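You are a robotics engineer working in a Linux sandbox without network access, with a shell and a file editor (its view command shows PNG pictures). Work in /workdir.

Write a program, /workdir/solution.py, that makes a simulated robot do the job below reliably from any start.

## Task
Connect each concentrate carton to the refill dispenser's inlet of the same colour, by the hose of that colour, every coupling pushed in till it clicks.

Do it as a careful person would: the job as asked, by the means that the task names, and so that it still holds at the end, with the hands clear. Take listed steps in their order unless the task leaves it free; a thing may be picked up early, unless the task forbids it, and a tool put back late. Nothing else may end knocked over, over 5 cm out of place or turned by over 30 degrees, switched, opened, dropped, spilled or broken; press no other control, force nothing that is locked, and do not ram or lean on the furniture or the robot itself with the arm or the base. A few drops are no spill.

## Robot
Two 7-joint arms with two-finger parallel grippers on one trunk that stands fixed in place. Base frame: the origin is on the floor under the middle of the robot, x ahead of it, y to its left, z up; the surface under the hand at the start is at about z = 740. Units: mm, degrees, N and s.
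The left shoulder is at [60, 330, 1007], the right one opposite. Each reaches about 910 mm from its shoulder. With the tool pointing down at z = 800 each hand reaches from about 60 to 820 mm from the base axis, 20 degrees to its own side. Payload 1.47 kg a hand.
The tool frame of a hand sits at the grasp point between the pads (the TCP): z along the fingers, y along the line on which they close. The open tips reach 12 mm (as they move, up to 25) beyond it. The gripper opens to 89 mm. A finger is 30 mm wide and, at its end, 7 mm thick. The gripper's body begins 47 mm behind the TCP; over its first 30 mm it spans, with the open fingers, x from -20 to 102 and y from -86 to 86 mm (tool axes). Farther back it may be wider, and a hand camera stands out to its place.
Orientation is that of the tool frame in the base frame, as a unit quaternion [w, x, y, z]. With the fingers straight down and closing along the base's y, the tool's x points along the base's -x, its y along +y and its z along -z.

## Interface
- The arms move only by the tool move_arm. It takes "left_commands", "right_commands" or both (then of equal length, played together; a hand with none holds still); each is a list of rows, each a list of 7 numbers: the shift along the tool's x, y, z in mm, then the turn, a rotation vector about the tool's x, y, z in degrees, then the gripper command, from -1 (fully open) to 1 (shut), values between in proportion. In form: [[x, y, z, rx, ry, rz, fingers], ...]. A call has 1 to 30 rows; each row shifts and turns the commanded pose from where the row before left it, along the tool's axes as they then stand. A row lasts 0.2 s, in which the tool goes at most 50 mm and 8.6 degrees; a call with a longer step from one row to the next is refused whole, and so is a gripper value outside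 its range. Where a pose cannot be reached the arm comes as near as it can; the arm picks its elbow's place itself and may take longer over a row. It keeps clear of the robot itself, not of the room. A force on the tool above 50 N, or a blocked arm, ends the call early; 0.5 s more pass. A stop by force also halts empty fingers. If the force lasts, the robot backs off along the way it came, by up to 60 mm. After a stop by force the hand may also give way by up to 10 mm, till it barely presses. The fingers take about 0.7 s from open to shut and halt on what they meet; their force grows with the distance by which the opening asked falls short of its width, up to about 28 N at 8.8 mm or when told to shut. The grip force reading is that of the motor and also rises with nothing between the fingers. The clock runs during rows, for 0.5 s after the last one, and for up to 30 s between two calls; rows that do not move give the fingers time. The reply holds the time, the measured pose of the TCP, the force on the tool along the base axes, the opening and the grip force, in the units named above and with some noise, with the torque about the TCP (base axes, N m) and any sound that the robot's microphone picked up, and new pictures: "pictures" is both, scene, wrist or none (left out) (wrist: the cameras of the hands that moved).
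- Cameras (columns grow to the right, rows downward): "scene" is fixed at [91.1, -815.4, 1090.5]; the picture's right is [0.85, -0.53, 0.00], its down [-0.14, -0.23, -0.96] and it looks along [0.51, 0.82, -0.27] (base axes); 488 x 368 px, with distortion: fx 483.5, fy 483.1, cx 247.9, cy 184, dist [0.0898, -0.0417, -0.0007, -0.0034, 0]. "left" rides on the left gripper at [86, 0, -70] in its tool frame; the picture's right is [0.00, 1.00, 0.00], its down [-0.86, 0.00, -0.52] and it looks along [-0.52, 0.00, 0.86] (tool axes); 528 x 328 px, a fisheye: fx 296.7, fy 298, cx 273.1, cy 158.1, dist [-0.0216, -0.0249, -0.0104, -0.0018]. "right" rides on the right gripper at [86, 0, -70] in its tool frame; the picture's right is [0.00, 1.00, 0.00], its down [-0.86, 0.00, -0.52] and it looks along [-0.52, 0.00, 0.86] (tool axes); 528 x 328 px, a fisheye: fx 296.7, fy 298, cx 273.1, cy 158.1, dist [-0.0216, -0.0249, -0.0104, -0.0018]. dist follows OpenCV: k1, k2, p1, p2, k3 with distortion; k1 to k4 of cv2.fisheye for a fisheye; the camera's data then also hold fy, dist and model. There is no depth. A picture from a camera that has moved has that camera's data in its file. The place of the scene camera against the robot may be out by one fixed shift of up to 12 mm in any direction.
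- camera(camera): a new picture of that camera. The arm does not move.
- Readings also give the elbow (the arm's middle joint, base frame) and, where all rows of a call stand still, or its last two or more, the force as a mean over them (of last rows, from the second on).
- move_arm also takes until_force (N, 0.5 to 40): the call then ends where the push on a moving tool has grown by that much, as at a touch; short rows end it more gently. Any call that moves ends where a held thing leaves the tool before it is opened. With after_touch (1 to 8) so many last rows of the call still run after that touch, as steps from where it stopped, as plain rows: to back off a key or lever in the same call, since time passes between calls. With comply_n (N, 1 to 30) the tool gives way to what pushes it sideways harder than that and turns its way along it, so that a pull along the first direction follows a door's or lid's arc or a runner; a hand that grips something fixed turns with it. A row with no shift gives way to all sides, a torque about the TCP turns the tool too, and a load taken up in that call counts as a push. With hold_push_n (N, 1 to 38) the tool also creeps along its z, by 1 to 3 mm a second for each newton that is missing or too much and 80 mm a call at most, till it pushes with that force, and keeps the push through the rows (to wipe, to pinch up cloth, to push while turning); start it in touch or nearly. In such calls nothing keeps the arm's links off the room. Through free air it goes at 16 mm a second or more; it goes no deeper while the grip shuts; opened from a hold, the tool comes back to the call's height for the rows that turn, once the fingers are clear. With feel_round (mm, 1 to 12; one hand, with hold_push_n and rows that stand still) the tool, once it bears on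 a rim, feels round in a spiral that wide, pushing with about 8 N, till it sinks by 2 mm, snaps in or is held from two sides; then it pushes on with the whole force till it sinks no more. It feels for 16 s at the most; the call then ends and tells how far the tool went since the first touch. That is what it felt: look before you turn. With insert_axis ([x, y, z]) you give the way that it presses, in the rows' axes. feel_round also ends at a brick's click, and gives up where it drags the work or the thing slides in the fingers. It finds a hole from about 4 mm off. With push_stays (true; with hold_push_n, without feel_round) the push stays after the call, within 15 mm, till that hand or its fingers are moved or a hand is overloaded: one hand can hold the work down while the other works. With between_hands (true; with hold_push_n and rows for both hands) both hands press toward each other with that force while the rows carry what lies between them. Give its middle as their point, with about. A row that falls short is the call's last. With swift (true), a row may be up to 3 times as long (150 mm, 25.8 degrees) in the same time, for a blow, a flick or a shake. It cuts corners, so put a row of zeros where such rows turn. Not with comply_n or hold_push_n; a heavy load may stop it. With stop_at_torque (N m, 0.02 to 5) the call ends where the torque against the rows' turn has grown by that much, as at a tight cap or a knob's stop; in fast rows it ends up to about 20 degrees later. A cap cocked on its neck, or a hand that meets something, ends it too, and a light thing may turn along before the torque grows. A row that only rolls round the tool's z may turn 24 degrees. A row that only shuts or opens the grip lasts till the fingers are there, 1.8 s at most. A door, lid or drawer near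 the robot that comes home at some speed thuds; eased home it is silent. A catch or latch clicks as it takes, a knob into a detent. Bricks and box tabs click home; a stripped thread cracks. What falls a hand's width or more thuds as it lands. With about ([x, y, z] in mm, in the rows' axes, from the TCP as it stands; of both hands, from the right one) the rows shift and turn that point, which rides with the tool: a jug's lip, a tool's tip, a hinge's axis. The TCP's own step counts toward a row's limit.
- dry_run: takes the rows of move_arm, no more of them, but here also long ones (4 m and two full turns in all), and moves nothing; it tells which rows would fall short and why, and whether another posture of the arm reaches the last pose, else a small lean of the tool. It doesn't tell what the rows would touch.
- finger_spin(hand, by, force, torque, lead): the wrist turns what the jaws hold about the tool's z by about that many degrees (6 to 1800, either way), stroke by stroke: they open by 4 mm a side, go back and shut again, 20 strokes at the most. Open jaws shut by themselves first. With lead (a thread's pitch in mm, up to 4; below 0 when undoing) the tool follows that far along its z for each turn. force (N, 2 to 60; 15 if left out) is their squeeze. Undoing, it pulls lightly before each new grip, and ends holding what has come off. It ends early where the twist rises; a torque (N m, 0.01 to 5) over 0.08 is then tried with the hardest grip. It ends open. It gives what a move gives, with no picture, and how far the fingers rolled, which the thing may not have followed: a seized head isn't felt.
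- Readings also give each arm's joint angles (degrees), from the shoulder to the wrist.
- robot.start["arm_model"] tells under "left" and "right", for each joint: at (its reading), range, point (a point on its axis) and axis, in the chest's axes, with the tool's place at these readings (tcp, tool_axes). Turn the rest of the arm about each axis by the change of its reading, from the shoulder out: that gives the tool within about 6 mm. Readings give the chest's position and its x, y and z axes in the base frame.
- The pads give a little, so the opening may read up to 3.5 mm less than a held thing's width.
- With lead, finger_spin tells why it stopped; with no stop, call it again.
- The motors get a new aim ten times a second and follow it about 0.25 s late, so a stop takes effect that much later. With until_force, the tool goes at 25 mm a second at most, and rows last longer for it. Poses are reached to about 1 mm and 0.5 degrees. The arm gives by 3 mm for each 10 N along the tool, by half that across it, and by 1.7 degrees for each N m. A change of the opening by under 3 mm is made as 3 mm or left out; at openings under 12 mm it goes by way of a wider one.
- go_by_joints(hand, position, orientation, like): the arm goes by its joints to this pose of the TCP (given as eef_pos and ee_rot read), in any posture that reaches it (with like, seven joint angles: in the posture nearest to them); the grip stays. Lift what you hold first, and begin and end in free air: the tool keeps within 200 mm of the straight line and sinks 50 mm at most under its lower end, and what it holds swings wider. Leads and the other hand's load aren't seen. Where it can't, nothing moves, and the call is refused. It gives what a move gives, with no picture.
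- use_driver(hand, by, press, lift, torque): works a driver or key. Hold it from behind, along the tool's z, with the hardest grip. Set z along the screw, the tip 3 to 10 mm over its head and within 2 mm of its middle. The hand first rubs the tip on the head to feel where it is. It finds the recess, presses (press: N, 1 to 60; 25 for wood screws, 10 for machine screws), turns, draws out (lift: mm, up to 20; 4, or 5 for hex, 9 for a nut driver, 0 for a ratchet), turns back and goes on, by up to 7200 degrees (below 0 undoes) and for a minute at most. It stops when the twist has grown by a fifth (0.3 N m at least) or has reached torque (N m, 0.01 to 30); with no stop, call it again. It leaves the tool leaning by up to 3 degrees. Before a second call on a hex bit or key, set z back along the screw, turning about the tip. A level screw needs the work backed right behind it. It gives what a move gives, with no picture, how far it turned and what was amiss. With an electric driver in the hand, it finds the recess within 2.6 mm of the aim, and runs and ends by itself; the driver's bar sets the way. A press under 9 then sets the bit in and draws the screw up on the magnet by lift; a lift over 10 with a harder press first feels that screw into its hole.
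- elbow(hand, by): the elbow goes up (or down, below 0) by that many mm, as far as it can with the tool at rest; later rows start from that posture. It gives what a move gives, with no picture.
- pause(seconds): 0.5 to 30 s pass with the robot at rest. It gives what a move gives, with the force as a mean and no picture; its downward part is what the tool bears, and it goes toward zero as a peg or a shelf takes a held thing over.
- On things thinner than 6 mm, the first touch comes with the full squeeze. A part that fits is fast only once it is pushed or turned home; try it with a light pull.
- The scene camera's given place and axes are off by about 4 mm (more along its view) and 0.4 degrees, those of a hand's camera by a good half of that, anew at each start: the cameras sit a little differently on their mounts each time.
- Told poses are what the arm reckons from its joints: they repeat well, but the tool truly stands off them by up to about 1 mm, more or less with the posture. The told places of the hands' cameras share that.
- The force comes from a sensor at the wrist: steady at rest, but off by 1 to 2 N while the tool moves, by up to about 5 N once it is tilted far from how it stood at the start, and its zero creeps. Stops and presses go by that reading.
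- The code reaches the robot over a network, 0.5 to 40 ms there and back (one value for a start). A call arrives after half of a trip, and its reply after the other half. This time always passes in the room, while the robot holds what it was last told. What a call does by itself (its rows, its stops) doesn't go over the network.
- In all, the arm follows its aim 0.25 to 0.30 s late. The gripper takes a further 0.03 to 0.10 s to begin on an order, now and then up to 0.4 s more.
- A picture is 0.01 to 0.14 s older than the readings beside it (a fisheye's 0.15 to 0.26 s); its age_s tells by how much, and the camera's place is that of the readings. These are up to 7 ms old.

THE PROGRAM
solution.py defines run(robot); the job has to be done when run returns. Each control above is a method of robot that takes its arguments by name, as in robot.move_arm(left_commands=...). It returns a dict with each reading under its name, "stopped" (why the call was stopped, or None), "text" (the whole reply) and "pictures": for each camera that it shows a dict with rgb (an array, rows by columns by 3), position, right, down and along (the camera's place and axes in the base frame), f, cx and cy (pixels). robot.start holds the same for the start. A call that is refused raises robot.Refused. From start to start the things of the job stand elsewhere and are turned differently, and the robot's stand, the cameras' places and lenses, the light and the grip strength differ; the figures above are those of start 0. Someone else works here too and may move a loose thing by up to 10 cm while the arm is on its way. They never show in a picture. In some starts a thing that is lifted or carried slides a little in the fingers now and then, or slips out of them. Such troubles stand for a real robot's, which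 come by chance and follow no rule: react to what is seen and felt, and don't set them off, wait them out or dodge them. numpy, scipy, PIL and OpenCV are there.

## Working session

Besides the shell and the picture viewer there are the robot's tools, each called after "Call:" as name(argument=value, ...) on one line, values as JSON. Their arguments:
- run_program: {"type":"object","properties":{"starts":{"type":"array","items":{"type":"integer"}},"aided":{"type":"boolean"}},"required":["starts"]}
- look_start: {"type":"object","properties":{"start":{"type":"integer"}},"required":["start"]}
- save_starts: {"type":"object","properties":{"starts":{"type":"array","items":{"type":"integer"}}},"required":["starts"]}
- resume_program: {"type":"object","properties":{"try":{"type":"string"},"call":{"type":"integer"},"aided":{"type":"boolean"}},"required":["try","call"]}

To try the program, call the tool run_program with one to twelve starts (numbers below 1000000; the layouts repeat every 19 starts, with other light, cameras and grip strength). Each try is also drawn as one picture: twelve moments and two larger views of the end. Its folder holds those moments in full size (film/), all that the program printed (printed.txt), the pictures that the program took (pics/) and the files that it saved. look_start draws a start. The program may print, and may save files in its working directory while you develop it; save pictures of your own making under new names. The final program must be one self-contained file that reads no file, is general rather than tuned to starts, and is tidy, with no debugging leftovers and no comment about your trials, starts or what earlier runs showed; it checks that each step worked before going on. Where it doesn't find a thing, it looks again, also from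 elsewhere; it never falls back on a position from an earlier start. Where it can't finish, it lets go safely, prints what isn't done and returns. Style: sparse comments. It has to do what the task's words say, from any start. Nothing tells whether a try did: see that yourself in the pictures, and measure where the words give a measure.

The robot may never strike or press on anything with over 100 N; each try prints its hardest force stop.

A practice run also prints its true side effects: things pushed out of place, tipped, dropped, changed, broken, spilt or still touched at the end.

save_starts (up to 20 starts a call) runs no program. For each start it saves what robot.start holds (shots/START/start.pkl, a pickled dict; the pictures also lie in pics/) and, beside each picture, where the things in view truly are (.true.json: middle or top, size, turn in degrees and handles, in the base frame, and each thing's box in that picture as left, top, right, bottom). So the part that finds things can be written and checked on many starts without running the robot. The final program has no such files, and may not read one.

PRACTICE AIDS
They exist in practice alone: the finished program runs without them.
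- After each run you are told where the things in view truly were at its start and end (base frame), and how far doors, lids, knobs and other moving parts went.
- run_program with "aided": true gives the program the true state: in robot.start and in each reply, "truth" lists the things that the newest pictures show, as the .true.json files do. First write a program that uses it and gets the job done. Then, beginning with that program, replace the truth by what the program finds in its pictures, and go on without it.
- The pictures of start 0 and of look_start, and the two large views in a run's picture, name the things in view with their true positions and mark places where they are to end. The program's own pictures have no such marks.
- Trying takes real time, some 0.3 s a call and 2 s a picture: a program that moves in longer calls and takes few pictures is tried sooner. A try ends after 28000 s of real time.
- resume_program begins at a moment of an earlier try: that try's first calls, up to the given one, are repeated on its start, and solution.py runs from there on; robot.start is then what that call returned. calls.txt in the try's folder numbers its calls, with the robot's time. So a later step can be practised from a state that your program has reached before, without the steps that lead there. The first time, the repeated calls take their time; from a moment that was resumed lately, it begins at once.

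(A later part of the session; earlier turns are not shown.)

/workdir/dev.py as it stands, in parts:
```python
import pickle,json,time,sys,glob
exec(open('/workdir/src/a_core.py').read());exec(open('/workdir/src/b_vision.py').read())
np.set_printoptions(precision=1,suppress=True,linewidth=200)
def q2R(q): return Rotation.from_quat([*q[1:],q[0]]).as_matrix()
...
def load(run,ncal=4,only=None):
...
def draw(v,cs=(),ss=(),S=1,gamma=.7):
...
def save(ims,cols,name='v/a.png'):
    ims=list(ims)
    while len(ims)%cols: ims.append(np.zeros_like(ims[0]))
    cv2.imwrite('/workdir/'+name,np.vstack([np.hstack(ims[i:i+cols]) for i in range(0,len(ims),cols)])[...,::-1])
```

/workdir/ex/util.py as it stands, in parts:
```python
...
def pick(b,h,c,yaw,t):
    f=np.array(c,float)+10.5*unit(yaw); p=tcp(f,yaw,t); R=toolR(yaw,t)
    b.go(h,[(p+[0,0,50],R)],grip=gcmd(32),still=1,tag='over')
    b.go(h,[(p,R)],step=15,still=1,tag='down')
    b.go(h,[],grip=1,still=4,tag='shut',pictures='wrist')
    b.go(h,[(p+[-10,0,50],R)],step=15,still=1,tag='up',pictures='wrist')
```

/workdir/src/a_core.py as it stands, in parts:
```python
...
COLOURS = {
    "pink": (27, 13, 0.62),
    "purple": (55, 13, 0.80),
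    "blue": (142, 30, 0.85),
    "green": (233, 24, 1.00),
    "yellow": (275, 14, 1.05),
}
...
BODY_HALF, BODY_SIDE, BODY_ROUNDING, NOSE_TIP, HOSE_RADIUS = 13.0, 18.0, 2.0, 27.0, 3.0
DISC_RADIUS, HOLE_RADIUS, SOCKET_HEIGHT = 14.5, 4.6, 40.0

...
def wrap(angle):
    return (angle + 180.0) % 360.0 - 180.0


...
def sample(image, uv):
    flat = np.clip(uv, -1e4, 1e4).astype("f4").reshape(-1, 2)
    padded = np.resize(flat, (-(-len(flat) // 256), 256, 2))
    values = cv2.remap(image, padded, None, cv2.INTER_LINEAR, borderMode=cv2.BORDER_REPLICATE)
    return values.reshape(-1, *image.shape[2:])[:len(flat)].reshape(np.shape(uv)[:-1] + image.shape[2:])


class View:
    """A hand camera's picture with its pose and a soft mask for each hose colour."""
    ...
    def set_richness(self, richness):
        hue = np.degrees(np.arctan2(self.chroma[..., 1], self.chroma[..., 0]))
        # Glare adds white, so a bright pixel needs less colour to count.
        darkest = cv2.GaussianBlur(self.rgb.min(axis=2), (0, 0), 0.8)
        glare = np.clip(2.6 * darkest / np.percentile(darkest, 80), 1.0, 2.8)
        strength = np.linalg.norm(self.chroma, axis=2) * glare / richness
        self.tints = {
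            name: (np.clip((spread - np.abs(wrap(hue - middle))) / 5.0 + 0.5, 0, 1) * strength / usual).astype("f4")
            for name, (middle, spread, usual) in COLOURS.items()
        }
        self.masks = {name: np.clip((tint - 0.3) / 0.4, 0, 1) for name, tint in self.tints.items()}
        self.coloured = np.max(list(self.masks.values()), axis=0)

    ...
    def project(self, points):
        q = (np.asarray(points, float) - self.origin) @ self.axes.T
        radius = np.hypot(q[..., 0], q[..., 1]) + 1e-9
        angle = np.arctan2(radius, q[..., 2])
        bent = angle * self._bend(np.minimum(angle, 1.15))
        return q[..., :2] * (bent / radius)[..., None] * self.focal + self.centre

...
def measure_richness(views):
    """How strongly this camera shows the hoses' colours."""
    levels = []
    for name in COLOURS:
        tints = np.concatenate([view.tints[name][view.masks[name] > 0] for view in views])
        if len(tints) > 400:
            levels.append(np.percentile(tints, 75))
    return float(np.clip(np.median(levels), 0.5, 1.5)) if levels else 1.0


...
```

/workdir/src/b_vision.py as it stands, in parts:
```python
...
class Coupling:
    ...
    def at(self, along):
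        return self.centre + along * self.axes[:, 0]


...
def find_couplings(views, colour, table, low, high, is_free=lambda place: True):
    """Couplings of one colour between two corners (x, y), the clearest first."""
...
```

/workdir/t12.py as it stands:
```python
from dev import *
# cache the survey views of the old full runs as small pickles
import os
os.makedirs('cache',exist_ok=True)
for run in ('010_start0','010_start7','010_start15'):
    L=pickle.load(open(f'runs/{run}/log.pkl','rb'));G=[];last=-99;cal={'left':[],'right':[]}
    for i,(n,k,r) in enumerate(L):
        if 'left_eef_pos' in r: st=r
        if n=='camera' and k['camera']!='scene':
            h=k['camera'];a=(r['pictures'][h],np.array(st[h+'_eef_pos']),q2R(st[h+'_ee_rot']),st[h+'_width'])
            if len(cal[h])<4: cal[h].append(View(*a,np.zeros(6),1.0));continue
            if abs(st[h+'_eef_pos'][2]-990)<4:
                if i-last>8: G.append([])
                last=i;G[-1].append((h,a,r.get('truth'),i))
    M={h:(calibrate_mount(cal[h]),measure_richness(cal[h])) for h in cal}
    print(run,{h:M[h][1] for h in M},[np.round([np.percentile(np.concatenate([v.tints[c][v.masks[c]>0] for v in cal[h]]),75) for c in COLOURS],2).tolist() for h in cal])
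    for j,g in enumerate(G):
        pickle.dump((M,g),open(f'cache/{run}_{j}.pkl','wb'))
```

```bash
cd /workdir; python3 - <<'E'
import re
s=open('src/a_core.py').read()
s=s.replace('''    "pink": (27, 13, 0.62),
    "purple": (55, 13, 0.80),
    "blue": (142, 30, 0.85),
    "green": (233, 24, 1.00),
    "yellow": (275, 14, 1.05),''','''    "pink": (27, 13, 0.85),
    "purple": (55, 13, 1.00),
    "blue": (142, 30, 0.80),
    "green": (233, 24, 1.20),
    "yellow": (275, 14, 1.45),''')
s=s.replace('''        strength = np.linalg.norm(self.chroma, axis=2) * glare / richness
        self.tints = {
            name: (np.clip((spread - np.abs(wrap(hue - middle))) / 5.0 + 0.5, 0, 1) * strength / usual).astype("f4")
            for name, (middle, spread, usual) in COLOURS.items()
        }
''','''        strength = np.linalg.norm(self.chroma, axis=2) * glare
        self.tints = {}
        for (name, (middle, spread, usual)), rich in zip(COLOURS.items(), richness):
            likeness = np.clip((spread - np.abs(wrap(hue - middle))) / 5.0 + 0.5, 0, 1)
            self.tints[name] = (likeness * strength / (usual * rich)).astype("f4")
''')
s=s.replace('''    """How strongly this camera shows the hoses' colours."""
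    levels = []
    for name in COLOURS:
        tints = np.concatenate([view.tints[name][view.masks[name] > 0] for view in views])
        if len(tints) > 400:
            levels.append(np.percentile(tints, 75))
    return float(np.clip(np.median(levels), 0.5, 1.5)) if levels else 1.0
''','''    """How strongly this camera shows each hose colour."""
    levels = []
    for name in COLOURS:
        tints = np.concatenate([view.tints[name][view.masks[name] > 0] for view in views])
        levels.append(np.percentile(tints, 75) if len(tints) > 400 else 1.0)
    return np.clip(np.array(levels) / np.median(levels), 0.8, 1.1) * np.clip(np.median(levels), 0.5, 1.3)
''')
open('src/a_core.py','w').write(s)
s=open('dev.py').read()
s=s.replace("np.zeros(6),1.0)","np.zeros(6),np.ones(5))")
s+='''
def survey(name):
    M,g=pickle.load(open(f'/workdir/cache/{name}.pkl','rb'));V=[]
    for h,a,t,i in g:
        v=View(*a,*M[h]);v.hand=h;v.truth=t;v.call=i;V.append(v)
    face=max(v.tcp[0] for v in V)+100;mid=np.mean([v.tcp[1] for v in V])
    T={}
    for v in V:
        for t in v.truth or []:
            if t['name'].endswith('coupling'):
                if not any(u.colour==t['name'].split()[0] and np.linalg.norm(u.centre-t['centre'])<6 for u in T.values()):
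                    T[len(T)]=Coupling(t['name'].split()[0],np.array(t['centre']),wrap(t['yaw']+90))
    return V,face,mid,list(T.values())
def topview(W,face,mid,res=1.6,z=748,depth=330):
    X,Y=np.meshgrid(np.arange(face+15,face-depth,-res),np.arange(mid+410,mid-400,-res),indexing='ij');P=np.stack([X,Y,X*0+z],-1)
    best=np.full(X.shape,1e9);im=np.zeros(X.shape+(3,))
    for v in W:
        uv=v.project(P);d=np.linalg.norm(P-v.origin-[110,0,0],axis=-1)+1e6*(sample(v.clear,uv)<.99)
        m=d<best;im[m]=sample(v.rgb,uv)[m];best=np.minimum(best,d)
    im=np.ascontiguousarray((255*(im/255)**.75).astype(np.uint8))
    return im,lambda p:np.stack([(mid+410-p[...,1])/res,(face+15-p[...,0])/res],-1)
'''
open('dev.py','w').write(s)
for f in('t12.py','top.py'):
    s=open(f).read().replace("np.zeros(6),1.0)","np.zeros(6),np.ones(5))").replace(",[np.round([np.percentile(np.concatenate([v.tints[c][v.masks[c]>0] for v in cal[h]]),75) for c in COLOURS],2).tolist() for h in cal])",")")
    open(f,'w').write(s)
E
python3 t12.py
cat >> src/b_vision.py <<'E'


def hose_evidence(views, colour, points):
    """Along a hose's middle every view shows its colour, or that of a hose lying on it."""
    own, other, seen = 0.0, 0.0, 0.0
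    for view in views:
        uv = view.project(points)
        weight = sample(view.clear, uv) * (300.0 / np.linalg.norm(points - view.origin, axis=-1)) ** 3
        mask = sample(view.masks[colour], uv)
        own, other, seen = own + weight * mask, other + weight * (sample(view.coloured, uv) - mask), seen + weight
    return own / np.maximum(seen, 0.2), other / np.maximum(seen, 0.2)


def trace_leg(views, coupling, table):
    """The middle line of a hose from a coupling's nose to about half way along."""
    step, beam = 10.0, 40
    turns, rises = np.mgrid[-32:33:8.0, -6:6.1:2.0].reshape(2, -1)
    paths = np.array([[coupling.at(along) for along in (20.0, 10.0, 0.0, -10.0, -20.0)]])
    yaws, scores, best = np.array([coupling.yaw + 180.0]), np.zeros(1), (0.0, paths[0])
    views = sorted(views, key=lambda view: np.linalg.norm(view.origin - coupling.at(-150.0)))[:5]
    for _ in range(int(HOSE_LENGTH / 2 / step) - 1):
        ahead = np.radians(yaws[:, None] + turns)
        moves = np.stack([step * np.cos(ahead), step * np.sin(ahead), rises + 0 * ahead], axis=-1)
        tips = paths[:, -1, None] + moves
        tips[..., 2] = np.maximum(tips[..., 2], table + HOSE_RADIUS)
        own, other = hose_evidence(views, coupling.colour, tips)
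        gains = own + 0.45 * other - 0.3 - 0.2 * (turns / 32) ** 2 - 0.01 * np.abs(rises) - 0.001 * (tips[..., 2] - table)
        totals = (scores[:, None] + gains).ravel()
        order = np.argsort(-totals)[:20 * beam]
        cells = np.round(tips.reshape(-1, 3)[order] / [2.0, 2.0, 3.0])
        kept = order[np.sort(np.unique(cells, axis=0, return_index=True)[1])[:beam]]
        paths = np.concatenate([paths[kept // len(turns)], tips.reshape(-1, 1, 3)[kept]], axis=1)
        yaws, scores = np.degrees(ahead).ravel()[kept], totals[kept]
        if scores[0] > best[0]:
            best = scores[0], paths[0]
    return best[1]


def resample(line, count):
    lengths = np.r_[0.0, np.cumsum(np.linalg.norm(np.diff(line, axis=0), axis=1))]
    return np.stack([np.interp(np.linspace(0, lengths[-1], count), lengths, column) for column in line.T], axis=1)


def lies_over(views, colours, legs):
    """Where two legs meet: whether the first is on top anywhere, and whether the second is."""
    lines = [resample(leg, 5 * len(leg)) for leg in legs]
    gaps = np.linalg.norm(lines[0][:, None, :2] - lines[1][:, :2], axis=2)
    meetings, count = ndimage.label(gaps < 7.0, np.ones((3, 3)))
    verdicts = [False, False]
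    for label in range(1, count + 1):
        if gaps[meetings == label].min() < 4.0:
            parts = [line[np.unique(rows)] for line, rows in zip(lines, np.nonzero(meetings == label))]
            hidden = [np.sort(hose_evidence(views, colour, part)[1])[-3:].mean() for colour, part in zip(colours, parts)]
            lead = hidden[1] - hidden[0] + (parts[0][:, 2].mean() - parts[1][:, 2].mean()) / 15.0
            verdicts[int(lead < 0)] = True
    return verdicts
E
sed -i 's/^DISC_RADIUS, HOLE_RADIUS, SOCKET_HEIGHT = 14.5, 4.6, 40.0/HOSE_LENGTH = 480.0\nDISC_RADIUS, HOLE_RADIUS, SOCKET_HEIGHT = 14.5, 4.6, 40.0/' src/a_core.py
cat > t13.py <<'E'
from dev import *
ims=[]
for name in sys.argv[1:]:
    V,face,mid,T=survey(name);im,px=topview(V,face,mid,res=1.1);t=time.time()
    legs=[trace_leg(V,c,740) for c in T];t1=time.time()-t;rel=[]
    for i in range(len(T)):
        for j in range(i):
            if T[i].colour!=T[j].colour:
                a,b=lies_over(V,(T[i].colour,T[j].colour),(legs[i],legs[j]))
                if a: rel.append(T[i].colour[:2]+'>'+T[j].colour[:2])
                if b: rel.append(T[j].colour[:2]+'>'+T[i].colour[:2])
    for c,l in zip(T,legs):
        for u in px(l): cv2.circle(im,(int(round(u[0])),int(round(u[1]))),1,(255,0,0),-1)
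    cv2.putText(im,name+' '+' '.join(rel),(3,305),0,.5,(0,0,0));ims.append(im)
    print(name,len(T),'%.1f %.1f'%(t1,time.time()-t-t1),[len(l) for l in legs])
save(ims,2)
E
python3 t13.py 010_start0_0 010_start0_5 010_start7_0 010_start7_9 010_start15_0 010_start15_3
```

```text
010_start0 {'left': array([1. , 0.9, 0.9, 1.1, 1.1], dtype=float32), 'right': array([1. , 1. , 0.8, 1.1, 1.1], dtype=float32)}
010_start7 {'left': array([1.1, 1. , 1. , 0.9, 1. ], dtype=float32), 'right': array([1.1, 1. , 0.9, 0.9, 1. ], dtype=float32)}
010_start15 {'left': array([1.2, 1.1, 1.1, 1.1, 1.2], dtype=float32), 'right': array([1.2, 1. , 1.2, 1.1, 1.2], dtype=float32)}
010_start0_0 10 0.5 0.0 [28, 28, 23, 19, 28, 28, 27, 25, 28, 28]
010_start0_5 10 0.5 0.0 [28, 28, 23, 20, 28, 28, 28, 28, 28, 28]
010_start7_0 10 0.5 0.0 [28, 28, 28, 28, 28, 28, 28, 28, 28, 28]
010_start7_9 10 0.5 0.0 [28, 28, 28, 28, 28, 28, 28, 28, 28, 28]
010_start15_0 10 0.4 0.0 [26, 5, 28, 28, 28, 28, 28, 28, 28, 28]
010_start15_3 10 0.5 0.0 [5, 5, 28, 28, 28, 28, 28, 28, 5, 25]
```

View /workdir/v/a.png

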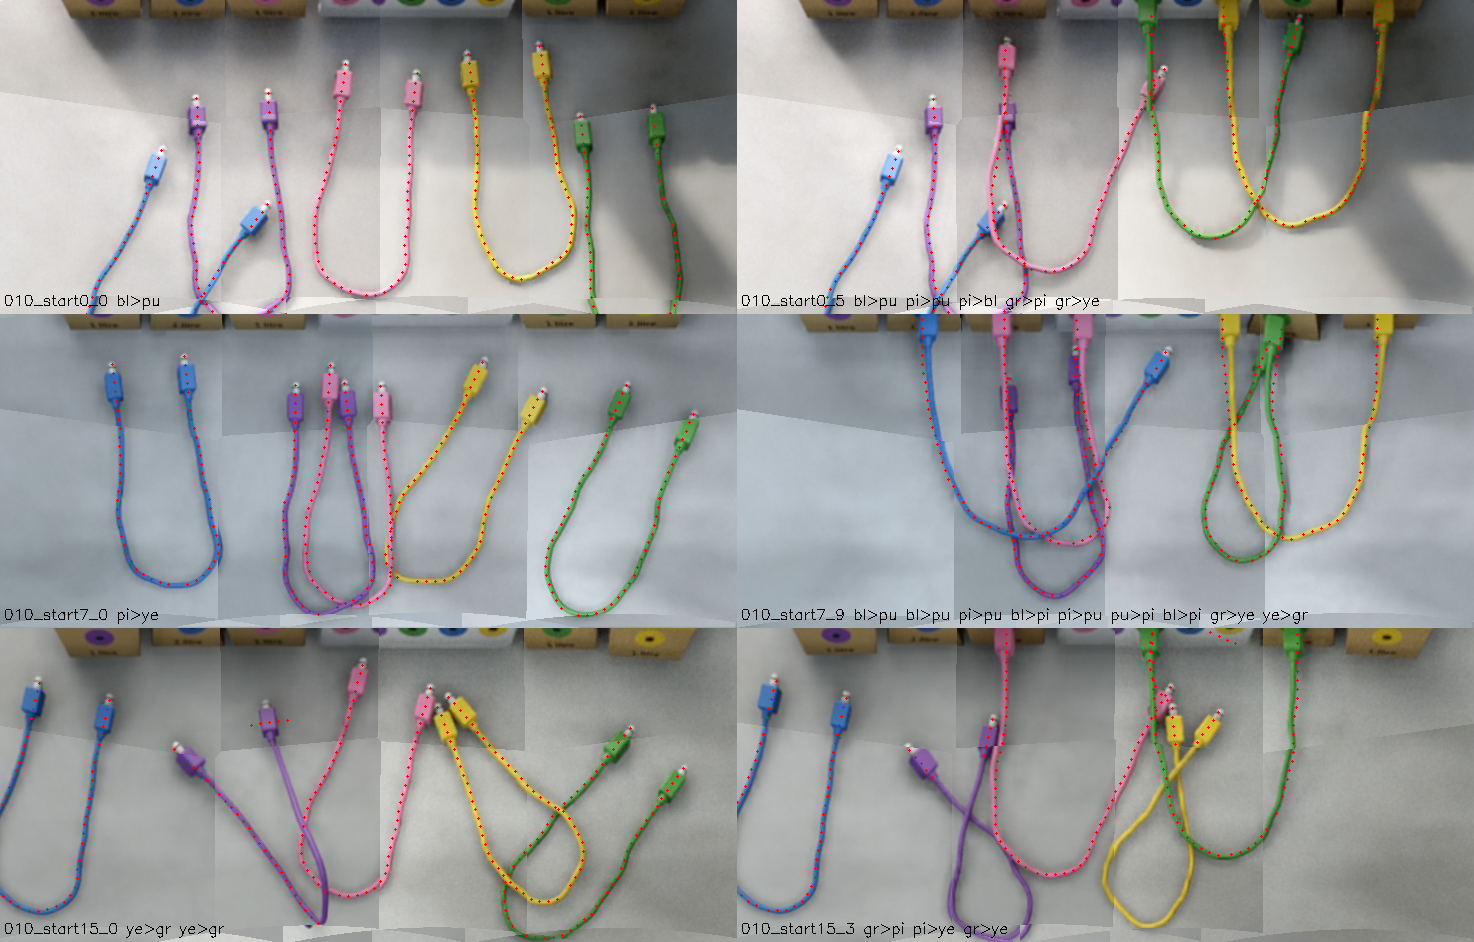

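```bash
cd /workdir; sed -i 's/    for _ in range(int(HOSE_LENGTH \/ 2 \/ step) - 1):/    for _ in range(int(HOSE_LENGTH \/ 2 \/ step) - 1):/; ' src/b_vision.py; sed -i 's/^HOSE_LENGTH = 480.0/HOSE_LENGTH = 520.0  # between the middles of its couplings/' src/a_core.py
git mv 2>/dev/null; mv src/d_job.py ex/old_job.py; mv src/c_motion.py src/d_motion.py
cat > src/c_plan.py <<'E'


PARK_DEPTH, LEG_POINTS, WIDEST_SPAN = 95.0, 16, 310.0


@dataclass
class Layout:
    """The hoses seen from above. A place is depth + 1j * y, with the depth measured back from the sockets.

    Ends 2k and 2k + 1 belong to hose k, and so do sockets 2k and 2k + 1.
    """
    places: np.ndarray
    legs: np.ndarray  # from each end's nose to the middle of its hose
    over: np.ndarray  # over[a, b]: leg a lies on leg b
    plugged: np.ndarray
    movable: np.ndarray
    sockets: np.ndarray  # y; a plugged end has its own socket's
    park_ys: np.ndarray
    grips: np.ndarray  # bit sets of the arms and postures that serve each end,
    socket_grips: np.ndarray  # each socket,
    park_grips: np.ndarray  # and each parking place
    plug_tolls: np.ndarray  # extra costs, from what failed before
    park_tolls: np.ndarray


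def hanging_legs(ends, twins):
    """The U that a hose forms behind its two ends."""
    half_span = np.abs((ends - twins).imag) / 2
    apex = (ends + twins) / 2 + np.sqrt(np.maximum((HOSE_LENGTH / 2.18) ** 2 - half_span ** 2, 900.0))
    share = np.linspace(0, 1, LEG_POINTS) ** 1.2 * np.pi / 2
    legs = []
    for end in (ends, twins):
        run = (apex - end + 20.0)[:, None]
        legs.append(end[:, None] - 20.0 + run.real * np.sin(share) + 1j * run.imag * (1 - np.cos(share)))
    return legs


def crossed_legs(legs, start, goal):
    """Which legs, each drawn on to the row of sockets, a straight way crosses."""
    lines = np.concatenate([1j * legs[..., :1].imag, legs], axis=-1)
    local = (lines - start[:, None, None]) / (goal - start + 1e-3)[:, None, None]
    before, after = local[..., :-1], local[..., 1:]
    swaps = (before.imag > 0) != (after.imag > 0)
    share = before.real + (after.real - before.real) * before.imag / np.where(swaps, before.imag - after.imag, 1)
    return (swaps & (share > 0) & (share < 1)).sum(axis=-1) % 2 == 1


def schedule(layout, times, parks, swaps):
    """The moves of many plans in their order: the end, its parking place or -1, its socket, and whether it counts."""
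    count = len(layout.places)
    times = np.sort(times, axis=2)
    wanted = np.stack([parks >= 0, np.ones_like(parks, bool)], axis=2) & layout.movable[:, None]
    order = np.argsort(np.where(wanted, times, 2.0).reshape(len(parks), -1), axis=1)
    rows, ends = np.arange(len(parks))[:, None], order // 2
    settled = layout.plugged.reshape(-1, 2).any(axis=1)
    sockets = (np.arange(count) ^ np.repeat(swaps & ~settled, 2, axis=1))[rows, ends]
    return ends, np.where(order % 2, -1, parks[rows, ends]), sockets, wanted.reshape(len(parks), -1)[rows, order]


def plan_costs(layout, *plans):
    """Plays many plans on a simple model: a carried end passes over what it crosses and drags its hose behind."""
    moves = schedule(layout, *plans)
    rows = np.arange(len(moves[0]))
    places, legs, over, plugged, grips = (np.repeat(part[None], len(rows), axis=0) for part in (
        layout.places, layout.legs.astype("c8"), layout.over, layout.plugged, layout.grips))
    guessed, moved, costs = np.zeros_like(plugged), np.zeros_like(plugged), np.zeros(len(rows))
    hoses = np.arange(len(layout.places)) // 2
    for turn, (end, park, socket, counts) in enumerate(zip(*(part.T for part in moves))):
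        if not counts.any():
            break
        twin, parking = end ^ 1, park >= 0
        start, other = places[rows, end].astype("c8"), places[rows, twin]
        goal = np.where(parking, PARK_DEPTH + 1j * layout.park_ys[park], 12.0 + 1j * layout.sockets[socket])
        goal_grips = np.where(parking, layout.park_grips[park], layout.socket_grips[socket])
        foreign, others = hoses != (end // 2)[:, None], np.arange(len(hoses)) != end[:, None]
        cost = 1.0 * parking + 15.0 * (grips[rows, end] & goal_grips == 0)
        cost += np.where(parking, layout.park_tolls[end], layout.plug_tolls[end] * ~moved[rows, end]) * 0.6 ** turn

        doubt = 1.0 * (guessed | guessed[rows, end][:, None])
        gaps = np.abs(legs - start[:, None, None]).min(axis=2)
        nearness = np.clip((32.0 + 20.0 * doubt - gaps) / (16.0 + 14.0 * doubt), 0, 1) * others
        cost += (nearness * np.where(plugged | over[rows, :, end], 3.5, 1.2)).sum(axis=1)
        gaps = np.abs(legs - goal.astype("c8")[:, None, None]).min(axis=2)
        cost += parking * (np.clip((45.0 - gaps) / 20.0, 0, 1) * others).sum(axis=1)

        crossed = crossed_legs(legs, start, (goal + 35.0 * ~parking).astype("c8")) & others
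        on_end, on_twin = over[rows, :, end] & foreign, over[rows, :, twin] & foreign
        above = np.maximum(1.0 * on_end, 0.7 * on_twin).reshape(len(rows), -1, 2).max(axis=2).repeat(2, axis=1)
        anchored = plugged.reshape(len(rows), -1, 2).any(axis=2).repeat(2, axis=1)
        travel = np.abs(goal - start)
        links = crossed & ~over[rows, end]
        cost += (links * above * (2.5 + 1.0 * anchored)).sum(axis=1) + 4.0 * links[rows, twin]
        cost += (0.15 + (above * ~anchored).max(axis=1) + 0.3 * above.max(axis=1)) * travel / 200.0
        over[rows, end] ^= crossed

        span, loose = (other - goal).imag, ~plugged[rows, twin]
        excess = np.maximum(np.abs(span) - WIDEST_SPAN, 0.0)
        pushed = other.real - 0.5 * np.maximum((start - goal).real - 40.0, 0.0) - 10.0
        cost += np.where(loose, excess / 40.0 + np.clip((45.0 - pushed) / 30.0, 0, 1), excess / 10.0)
        other = np.where(loose, np.maximum(pushed, 30.0) + 1j * (other.imag - np.sign(span) * excess), other)
        places[rows, end], places[rows, twin] = goal, other
        legs[rows, end], legs[rows, twin] = hanging_legs(goal, other)
        plugged[rows, end], grips[rows, end] = ~parking, goal_grips
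        guessed[rows, end] = guessed[rows, twin] = moved[rows, end] = True
        costs += counts * cost
    return costs


def best_plan(layout, crowd=128, rounds=220):
    """Anneals the order of the moves; returns them as (end, parking place or -1, socket), and their cost."""
    random = np.random.default_rng(0)
    count, spots = len(layout.places), len(layout.park_ys)
    rows, movable = np.arange(crowd), np.flatnonzero(layout.movable)
    plans = [random.random((crowd, count, 2)), np.full((crowd, count), -1), np.zeros((crowd, count // 2), bool)]
    costs = plan_costs(layout, *plans)
    for heat in np.geomspace(1.5, 0.08, rounds * (len(movable) + 2) // 12):
        times, parks, swaps = trials = [part.copy() for part in plans]
        for chance in (1.0, 0.5, 0.25):
            end, kind = random.choice(movable, crowd), random.integers(0, 10, crowd) + 10 * (random.random(crowd) > chance)
            fresh = random.random((crowd, 2))
            times[rows, end] = np.where((kind < 5)[:, None] & ((kind[:, None] > 1) | (kind[:, None] == [0, 1])),
                                        fresh, times[rows, end])
            times[rows, end] = np.where(((kind == 2) & (parks[rows, end] < 0))[:, None], fresh[:, :1], times[rows, end])
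            nearby = np.clip(parks[rows, end] + random.integers(-3, 4, crowd), 0, spots - 1)
            parks[rows, end] = np.select([(kind == 4) | (kind == 5), kind == 6, (kind < 9) & (kind > 6) & (parks[rows, end] >= 0)],
                                         [random.integers(0, spots, crowd), -1, nearby], parks[rows, end])
            swaps[rows, end // 2] ^= kind == 9
        trial_costs = plan_costs(layout, *trials)
        taken = trial_costs < costs - heat * np.log(random.random(crowd))
        for part, trial in zip(plans + [costs], trials + [trial_costs]):
            part[taken] = trial[taken]
        ranking = np.argsort(costs)
        for part in plans + [costs]:
            part[ranking[-3:]] = part[random.choice(ranking[:crowd // 3], 3)]
    best = costs.argmin()
    ends, parks, sockets, counts = (part[best] for part in schedule(layout, *plans))
    return list(zip(ends[counts], parks[counts], sockets[counts])), costs[best]
E
cat > t14.py <<'E'
from dev import *
exec(open('src/c_plan.py').read())
REL=dict(yellow=(-80,-250),green=(0,-160),blue=(250,-40),purple=(340,40),pink=(160,80))
def layout(name):
    V,face,mid,T=survey(name);c=mid-45;C=[]
    for col in COLOURS:
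        e=find_couplings(V,col,740,(face-350,mid-480),(face-10,mid+520))[:2]
        C+=sorted(e,key=lambda k:-k.centre[1])
    legs=[trace_leg(V,k,740) for k in C];over=np.zeros((10,10),bool)
    for i in range(10):
        for j in range(i):
            if C[i].colour!=C[j].colour: over[i,j],over[j,i]=lies_over(V,(C[i].colour,C[j].colour),(legs[i],legs[j]))
    z=lambda p:(face-p[...,0])+1j*(p[...,1]-c)
    ys=np.arange(-320,430,15.);one=np.ones(10,int)
    return Layout(np.array([z(k.centre) for k in C]),np.array([z(resample(l,LEG_POINTS)) for l in legs]),over,one==0,one==1,np.array([y for col in COLOURS for y in REL[col]],float),ys,one,one,np.ones(len(ys),int),one*0.,one*0.)
N=[c[:2]+str(k) for c in COLOURS for k in (1,2)]
if __name__=='__main__':
  for name in sys.argv[1:]:
    Y=layout(name);pickle.dump(Y.__dict__,open(f'cache/lay_{name}.pkl','wb'))
    print(name,' '.join('%s(%d,%d)'%(n,p.real,p.imag) for n,p in sorted(zip(N,Y.places),key=lambda a:-a[1].imag)),[N[a]+'>'+N[b] for a,b in np.argwhere(Y.over)])
    for crowd,rounds in((128,220),(256,400),(256,1000)):
        t=time.time();P,c=best_plan(Y,crowd,rounds)
        print('  %.1fs %.1f'%(time.time()-t,c),' '.join('%s%s%d'%(N[e],'~' if p>=0 else '>',Y.park_ys[p] if p>=0 else Y.sockets[s]) for e,p,s in P))
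E
python3 t14.py 010_start0_0 010_start7_0 010_start15_0
```

```text
010_start0_0 bl1(171,285) pu1(115,239) bl2(227,175) pu2(109,159) pi1(78,79) pi2(88,0) ye1(68,-61) ye2(57,-141) gr1(135,-185) gr2(126,-265) ['bl2>pu1']
  2.3s 12.8 gr1>0 bl1>250 ye2>-250 pi1>160 bl2>-40 gr2~-305 pi2>80 gr2>-160 ye1>-80 pu1>340 pu2>40
  7.3s 8.8 ye2~-230 pi1>160 pi2>80 gr1>0 ye2>-250 pu2>40 ye1>-80 bl1>250 bl2>-40 pu1>340 gr2>-160
  18.1s 10.9 pu1>340 pi2>80 ye1>-80 gr1>0 bl2>-40 pu2~115 pu2>40 ye2>-250 bl1>250 pi1>160 gr2>-160
010_start7_0 bl1(64,330) bl2(55,249) pu1(86,129) pi1(65,92) pu2(83,73) pi2(88,34) ye1(59,-65) ye2(89,-131) gr1(84,-225) gr2(115,-299) ['pi2>ye1', 'pu2>pi1', 'pu2>pi2']
  2.0s 10.9 pu2~400 pu1>340 ye1>-80 pi1>160 pi2>80 bl2>-40 bl1>250 gr1>0 ye2>-250 pu2>40 gr2>-160
  5.9s 9.9 bl1~250 pu1>340 pu2~295 pi1>160 ye1>-80 bl2>-40 pi2>80 pu2>40 gr1>0 ye2>-250 bl1>250 gr2>-160
  18.9s 9.9 pu2~-80 pu1>340 pi1>80 pi2>160 gr1>0 ye1>-80 ye2>-250 bl2>250 bl1>-40 gr2>-160 pu2>40
010_start15_0 bl1(65,418) bl2(83,340) pu1(131,247) pu2(90,158) pi1(45,62) pi2(72,-11) ye1(78,-52) gr1(114,-223) ye2(12,-254) gr2(158,-283) ['pu2>pi1', 'ye1>gr1']
  2.2s 14.9 bl2~160 pi1>160 pu2>40 pi2>80 gr1>0 gr2>-160 ye1>-80 bl2>-40 bl1>250 ye2>-250 pu1>340
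  7.2s 14.9 bl2~190 pi1>160 ye2>-250 ye1>-80 pu2>40 pi2>80 bl2>250 bl1>-40 pu1>340 gr1>0 gr2~-170 gr2>-160
  17.9s 12.8 pu2>40 pi1>160 pi2>80 pu1>340 gr1>0 gr2>-160 ye2>-250 ye1>-80 bl1>250 bl2>-40
```

```bash
cd /workdir; cat > t15.py <<'E'
from t14 import *
import cProfile,pstats
src=open('src/c_plan.py').read().replace("        costs += counts * cost\n","        costs += counts * cost\n        if len(rows)==1: DBG.append((cost[0],[N[i] for i in np.flatnonzero((links*above)[0])],[N[i] for i in np.flatnonzero(nearness[0]>.2)]))\n").replace("    best = costs.argmin()\n","    best = costs.argmin();DBG.clear();plan_costs(layout,*[p[best:best+1] for p in plans])\n")
DBG=[];exec(src)
for name in sys.argv[1:]:
    Y=Layout(**pickle.load(open(f'cache/lay_{name}.pkl','rb')))
    t=time.time();P,c=best_plan(Y,128,2500)
    print(name,'%.1fs %.1f'%(time.time()-t,c))
    for (e,p,s),d in zip(P,DBG): print('   %s%s%d'%(N[e],'~' if p>=0 else '>',Y.park_ys[p] if p>=0 else Y.sockets[s]),'%.1f'%d[0],d[1] or '',('near',d[2]) if d[2] else '')
E
python3 t15.py 010_start0_0 010_start7_0
```

```text
010_start0_0 26.2s 9.1
   gr2~-320 1.0  
   pi2>80 4.1  
   ye1>-80 0.2  
   bl2>-40 0.8  
   gr1>0 0.6  
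   bl1>250 0.7  ('near', ['pu1'])
   ye2>-250 0.3  
   pu2>40 0.3  
   gr2>-160 0.1  
   pu1>340 3.8  ('near', ['bl1'])
   pi1>160 10.0  ('near', ['pi2', 'pu2'])
010_start7_0 25.0s 11.0
   pu2>40 1.0  ('near', ['pi1'])
   pu1>340 0.7  ('near', ['pi1'])
   bl2>-40 5.7 ['pu2'] 
   gr1>0 0.2  
   pi1>80 1.4  ('near', ['pu2'])
   ye1>-80 2.2  ('near', ['bl2'])
   gr2>-160 0.1  
   ye2>-250 7.1 ['gr2'] ('near', ['gr2'])
   pi2>160 13.6 ['pu2'] ('near', ['pi1', 'pu2', 'gr1'])
   bl1>250 0.1  
```

```bash
cd /workdir; python3 - <<'E'
s=open('src/c_plan.py').read()
s=s.replace('''        for part in plans + [costs]:
            part[ranking[-3:]] = part[random.choice(ranking[:crowd // 3], 3)]
''','''        parents = random.choice(ranking[:crowd // 3], 3)
        for part in plans + [costs]:
            part[ranking[-3:]] = part[parents]
''')
open('src/c_plan.py','w').write(s)
E
sed -i 's/best_plan(Y,128,2500)/best_plan(Y,128,1200)/' t15.py; python3 t15.py 010_start0_0 010_start7_0 & python3 t14.py 010_start0_0 010_start7_0 > v/o.txt; wait; cat v/o.txt
```

```text
010_start0_0 12.4s 6.6
   gr2~-305 1.0  
   ye1>-80 0.2  
   pi1>160 0.1  
   pi1~100 1.1  
   pi2>80 0.1  
   gr1>0 0.4  
   ye2>-250 0.3  
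   gr2>-160 0.1  
   bl2>-40 0.8  
   pu2>40 0.3  
   bl1~175 1.9  ('near', ['pu1'])
   pu1>340 0.3  
   bl1>250 0.1  
010_start7_0 12.3s 7.6
   bl2~190 1.1  
   bl1>250 0.1  
   pu1>340 0.2  
   ye1>-80 0.4  
   pu2~280 3.4  ('near', ['pi1', 'pi2'])
   bl2>-40 0.5  
   pi1>160 0.2  
   pi2>80 0.2  
   pu2>40 0.9  
   gr1>0 0.2  
   ye2>-250 0.5  
   gr2>-160 0.1  
010_start0_0 bl1(171,285) pu1(115,239) bl2(227,175) pu2(109,159) pi1(78,79) pi2(88,0) ye1(68,-61) ye2(57,-141) gr1(135,-185) gr2(126,-265) ['bl2>pu1']
  2.2s 7.2 bl1~415 ye1>-80 pi1>160 pi1~85 pu1>340 bl1>250 pi2>80 bl2>-40 gr2~-305 gr1>0 ye2>-250 gr2>-160 pu2>40
  7.4s 8.9 bl1~385 pu1>340 bl1>250 ye1>-80 pu2~175 pi1~130 pi2>80 bl2>-40 gr1>0 gr2~-305 ye2>-250 gr2>-160 pu2>40 pi1>160
  20.1s 8.6 bl1~385 pu2~175 pi1~130 pi2>80 gr1>0 pu1>340 gr2~-305 ye2>-250 gr2>-160 bl1>250 ye1>-80 bl2>-40 pu2>40 pi1>160
010_start7_0 bl1(64,330) bl2(55,249) pu1(86,129) pi1(65,92) pu2(83,73) pi2(88,34) ye1(59,-65) ye2(89,-131) gr1(84,-225) gr2(115,-299) ['pi2>ye1', 'pu2>pi1', 'pu2>pi2']
  2.1s 9.9 pu1>340 pu2~295 pi1>160 ye1>-80 pi2>80 bl2>-40 bl1>250 gr1>0 ye2>-250 gr2>-160 pu2>40
  7.0s 7.6 ye1>-80 bl2~190 bl1>250 pu1>340 pu2~280 bl2>-40 pi1>160 pi2>80 gr1>0 pu2>40 ye2>-250 gr2>-160
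  18.7s 7.2 bl2~190 bl1>250 pu1>340 ye1>-80 pu2>40 pu2~250 bl2>-40 pi1>160 pi2>80 gr1>0 ye2>-250 gr2>-160
```

```bash
cd /workdir; python3 - <<'E'
s=open('src/c_plan.py').read()
a=s.index('def schedule');b=s.index('def plan_costs')
s=s[:a]+'''def schedule(layout, plans):
    """The moves of many plans in their order: the end, its parking place or -1, its socket, and whether it counts.

    For each end a plan holds when it is parked (never, if after it is plugged), when it is plugged, where it is
    parked, and for every other end whether it changes sockets with its twin.
    """
    rows, count = np.arange(len(plans))[:, None], len(layout.places)
    wanted = (plans[..., :2] <= plans[..., 1:2]) & layout.movable[:, None]
    order = np.argsort(np.where(wanted, plans[..., :2], 9.0).reshape(len(plans), -1), axis=1, kind="stable")
    ends = order // 2
    spots = np.clip(plans[rows, ends, 2] * len(layout.park_ys), 0, len(layout.park_ys) - 1).astype(int)
    swaps = (plans[:, ::2, 3] > 0.5) & ~layout.plugged.reshape(-1, 2).any(axis=1)
    sockets = (np.arange(count) ^ swaps.repeat(2, axis=1))[rows, ends]
    return ends, np.where(order % 2, -1, spots), sockets, wanted.reshape(len(plans), -1)[rows, order]


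'''+s[b:]
s=s.replace("def plan_costs(layout, *plans):","def plan_costs(layout, plans):").replace("moves = schedule(layout, *plans)","moves = schedule(layout, plans)")
a=s.index('def best_plan')
s=s[:a]+'''def vary(plans, movable, random):
    """Copies of the plans, each changed at one to three ends."""
    plans, rows = plans.copy(), np.arange(len(plans))
    for chance in (1.0, 0.5, 0.2):
        end = random.choice(movable, len(rows))
        park, plug, spot, swap = old = plans[rows, end].T
        a, b, c = random.random((3, len(rows)))
        never = np.full(len(rows), 2.0)
        options = np.array([
            old, (park, a, spot, swap), (park, a, spot, swap), (never, a, spot, swap), (never, plug, spot, swap),
            (np.minimum(park, 2.0 * (park > plug) + a * plug), plug, spot + 0.15 * (b - 0.5), swap),
            (park, plug, spot + 0.15 * (b - 0.5), swap), (a * plug, plug, b, swap), (a * c, c, b, swap),
            (plug, plug + a * (1 - plug), b, swap), (park, plug, spot, 1 - swap)])
        kind = random.integers(1, len(options), len(rows)) * (random.random(len(rows)) < chance)
        plans[rows, end] = options[kind, :, rows]
    return plans


def best_plan(layout, earlier=None, crowd=128, rounds=500):
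    """Anneals a crowd of plans, of which one is the earlier best; returns the best."""
    random, movable = np.random.default_rng(SEED), np.flatnonzero(layout.movable)
    plans = random.random((crowd, len(layout.places), 4)) * [1, 1, 1, 0] + [2, 0, 0, 0]
    if earlier is not None:
        plans[0] = earlier
    costs = plan_costs(layout, plans)
    best = costs.min(), plans[costs.argmin()].copy()
    for heat in np.geomspace(H0, H1, rounds * len(movable) // 10):
        trials = vary(plans, movable, random)
        trial_costs = plan_costs(layout, trials)
        taken = trial_costs < costs - heat * np.log(random.random(crowd))
        plans[taken], costs[taken] = trials[taken], trial_costs[taken]
        ranking = np.argsort(costs)
        parents = random.choice(ranking[:crowd // 3], RS)
        plans[ranking[-RS:]], costs[ranking[-RS:]] = plans[parents], costs[parents]
        if costs[ranking[0]] < best[0]:
            best = costs[ranking[0]], plans[ranking[0]].copy()
    return best[1]
'''
open('src/c_plan.py','w').write(s)
E
cat > t15.py <<'E'
from t14 import *
exec(open('src/c_plan.py').read())
Ys=[Layout(**pickle.load(open(f'cache/lay_{n}.pkl','rb'))) for n in('010_start0_0','010_start7_0')]
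for H0,H1,RS in eval(sys.argv[1]):
    out=[];t=time.time()
    for Y in Ys:
        for SEED in range(4):
            out.append(plan_costs(Y,best_plan(Y)[None])[0])
    print(H0,H1,RS,np.array(out),'%.2f'%np.mean(out),'%.1fs'%((time.time()-t)/8),flush=True)
E
export OMP_NUM_THREADS=1; python3 t15.py "[(1.5,.08,3),(.8,.1,3),(.8,.1,1),(.5,.1,1)]" & python3 t15.py "[(1.5,.2,1),(2.5,.2,6),(1.2,.3,3),(1.2,.3,10)]"; wait
```

```text
1.5 0.08 3 [10.2  8.6  9.4  9.9  7.6  8.7  9.9  9.3] 9.19 5.5s
1.5 0.2 1 [10.2 10.  10.2  9.8  9.9  9.4  9.9  7.6] 9.62 5.6s
0.8 0.1 3 [10.2  8.4 10.2  8.6  7.6  7.6  9.9  9.9] 9.05 5.4s
2.5 0.2 6 [ 8.3  9.9 10.2 10.   9.9 10.7  9.9  8.7] 9.70 5.4s
0.8 0.1 1 [9.9 9.4 9.2 9.9 8.5 9.9 7.6 9.2] 9.21 5.4s
1.2 0.3 3 [9.9 9.9 9.9 9.9 9.9 9.9 9.9 7.6] 9.63 5.3s
1.2 0.3 10 [ 9.9 10.   8.8 10.2  9.9  9.9  9.9  9.9] 9.82 5.3s
0.5 0.1 1 [ 9.9 10.  10.1 10.2  9.3  9.9  7.6  7.6] 9.33 5.3s
```

```bash
cd /workdir; python3 - <<'E'
s=open('src/c_plan.py').read()
a=s.index('def crossed_legs');b=s.index('def schedule')
s=s[:a]+'''def passing(legs, start, goal):
    """For a straight way: which legs it crosses, each drawn on to the sockets, and their gaps to its two ends."""
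    length = np.abs(goal - start)[:, None] + 1e-3
    lines = np.concatenate([1j * legs[:1].imag, legs])
    local = (lines - start[:, None].astype("c8")) * ((goal - start + 1e-3).conj()[:, None] / length).astype("c8")
    along, aside = local.real.copy(), local.imag.copy()
    swaps = (aside[:-1] > 0) != (aside[1:] > 0)
    where = (along[1:] * aside[:-1] - along[:-1] * aside[1:]) / (aside[:-1] - aside[1:] + np.float32(1e-6))
    crossed = np.logical_xor.reduce(swaps & (where > 0) & (where < length))
    aside *= aside
    return crossed, *(np.sqrt((aside + (along - np.float32(end)) ** 2)[1:].min(axis=0)) for end in (0.0, length))


'''+s[b:]
s=s.replace('''    places, legs, over, plugged, grips = (np.repeat(part[None], len(rows), axis=0) for part in (
        layout.places, layout.legs.astype("c8"), layout.over, layout.plugged, layout.grips))
''','''    places, over, plugged, grips = (
        np.repeat(part[None], len(rows), axis=0) for part in (layout.places, layout.over, layout.plugged, layout.grips))
    legs = np.repeat(layout.legs.T[:, None].astype("c8"), len(rows), axis=1)
''')
s=s.replace('''        gaps = np.abs(legs - start[:, None, None]).min(axis=2)
''','''        crossed, gaps, goal_gaps = passing(legs, start, goal + 35.0 * ~parking)
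        crossed &= others
''').replace('''        gaps = np.abs(legs - goal.astype("c8")[:, None, None]).min(axis=2)
        cost += parking * (np.clip((45.0 - gaps) / 20.0''','''        cost += parking * (np.clip((45.0 - goal_gaps) / 20.0''').replace('''        crossed = crossed_legs(legs, start, (goal + 35.0 * ~parking).astype("c8")) & others
''','').replace('places[rows, end].astype("c8"), places','places[rows, end], places').replace("legs[rows, end], legs[rows, twin] =","legs[:, rows, end], legs[:, rows, twin] =")
s=s.replace('''    share = np.linspace(0, 1, LEG_POINTS) ** 1.2 * np.pi / 2
    legs = []
    for end in (ends, twins):
        run = (apex - end + 20.0)[:, None]
        legs.append(end[:, None] - 20.0 + run.real * np.sin(share) + 1j * run.imag * (1 - np.cos(share)))
    return legs
''','''    share = np.linspace(0, 1, LEG_POINTS)[:, None] ** 1.2 * np.pi / 2
    noses = np.array([ends, twins])[:, None] - 20.0
    return noses + (apex - noses).real * np.sin(share) + 1j * (apex - noses).imag * (1 - np.cos(share))
''')
s=s.replace("cost = 1.0 * parking +","cost = PP * parking +")
open('src/c_plan.py','w').write(s)
E
cat > t15.py <<'E'
from t14 import *
exec(open('src/c_plan.py').read())
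Ys=[Layout(**pickle.load(open(f'cache/lay_{n}.pkl','rb'))) for n in('010_start0_0','010_start7_0')]
for PP,H0,H1,RS,CR,RO in eval(sys.argv[1]):
    out=[];t=time.time();npk=[]
    for Y in Ys:
        for SEED in range(4):
            p=best_plan(Y,None,CR,RO);out.append(plan_costs(Y,p[None])[0]);npk.append(int((p[:,0]<=p[:,1]).sum()))
    print(PP,H0,H1,RS,CR,RO,np.array(out),npk,'%.2f'%np.mean(out),'%.1fs'%((time.time()-t)/8),flush=True)
E
export OMP_NUM_THREADS=1; python3 t15.py "[(.5,.8,.1,3,128,500),(.5,.8,.1,6,256,500),(.5,.5,.1,2,256,500),(.5,1.,.2,8,256,500)]" & python3 t15.py "[(.5,.4,.05,2,128,800),(.5,.4,.05,20,512,300),(.5,.6,.2,4,256,500),(.5,.2,.1,4,256,500)]"; wait
```

```text
0.5 0.8 0.1 3 128 500 [ 9.2  6.8  8.9  6.3  9.4 10.2  9.4  9.4] [2, 4, 2, 4, 1, 1, 1, 1] 8.70 3.2s
0.5 0.4 0.05 2 128 800 [6.9 6.9 7.1 6.2 6.3 6.3 9.4 6.6] [3, 3, 3, 4, 3, 3, 1, 3] 6.96 5.4s
0.5 0.8 0.1 6 256 500 [7.1 7.3 5.4 7.2 6.4 6.3 7.6 6.3] [3, 4, 5, 3, 3, 3, 2, 3] 6.69 7.1s
0.5 0.4 0.05 20 512 300 [6.6 6.9 7.1 7.1 9.4 6.3 6.3 6.3] [4, 4, 3, 3, 1, 3, 3, 3] 7.01 8.6s
0.5 0.5 0.1 2 256 500 [7.6 7.5 7.  6.4 6.6 7.7 6.6 6.6] [3, 3, 3, 4, 2, 2, 2, 2] 6.99 6.9s
0.5 0.6 0.2 4 256 500 [6.9 6.9 7.2 6.5 6.3 6.3 6.6 6.3] [3, 3, 3, 4, 3, 3, 2, 3] 6.62 7.6s
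0.5 1.0 0.2 8 256 500 [6.9 6.9 5.4 7.4 8.  6.3 6.3 6.3] [3, 3, 5, 3, 3, 3, 3, 3] 6.71 6.7s
0.5 0.2 0.1 4 256 500 [6.8 7.1 6.9 6.9 6.3 6.3 9.4 8. ] [4, 3, 3, 3, 3, 3, 1, 3] 7.22 6.6s
```

```bash
cd /workdir; cat > t16.py <<'E'
from dev import *
# cache in-hand views and pick-up views
H=[];P=[]
for run in ('010_start0','010_start7','010_start15'):
    M=pickle.load(open(f'cache/{run}_0.pkl','rb'))[0]
    L=pickle.load(open(f'runs/{run}/log.pkl','rb'));seq=[]
    for i,(n,k,r) in enumerate(L):
        if 'left_eef_pos' in r: st=r
        if n=='camera' and k['camera']!='scene':
            h=k['camera'];a=(r['pictures'][h],np.array(st[h+'_eef_pos']),q2R(st[h+'_ee_rot']),st[h+'_width'],*M[h])
            if a[3]<22: H.append((run,i,a,r['truth']))
            seq.append((i,a,r['truth']))
            if len(seq)>4 and a[1][2]<840 and a[3]>80 and abs(seq[-4][1][1][2]-a[1][2]-75)<8: P.append((run,i,[s[1] for s in seq[-4:]],r['truth']))
pickle.dump(H,open('cache/inhand.pkl','wb'));pickle.dump(P,open('cache/pick.pkl','wb'));print(len(H),len(P))
save([cv2.resize(draw(View(*a))[120:328,170:378],None,fx=1.8,fy=1.8,interpolation=cv2.INTER_CUBIC) for _,_,a,_ in H[::3][:8]],4)
E
python3 t16.py
```

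```text
27 46
```

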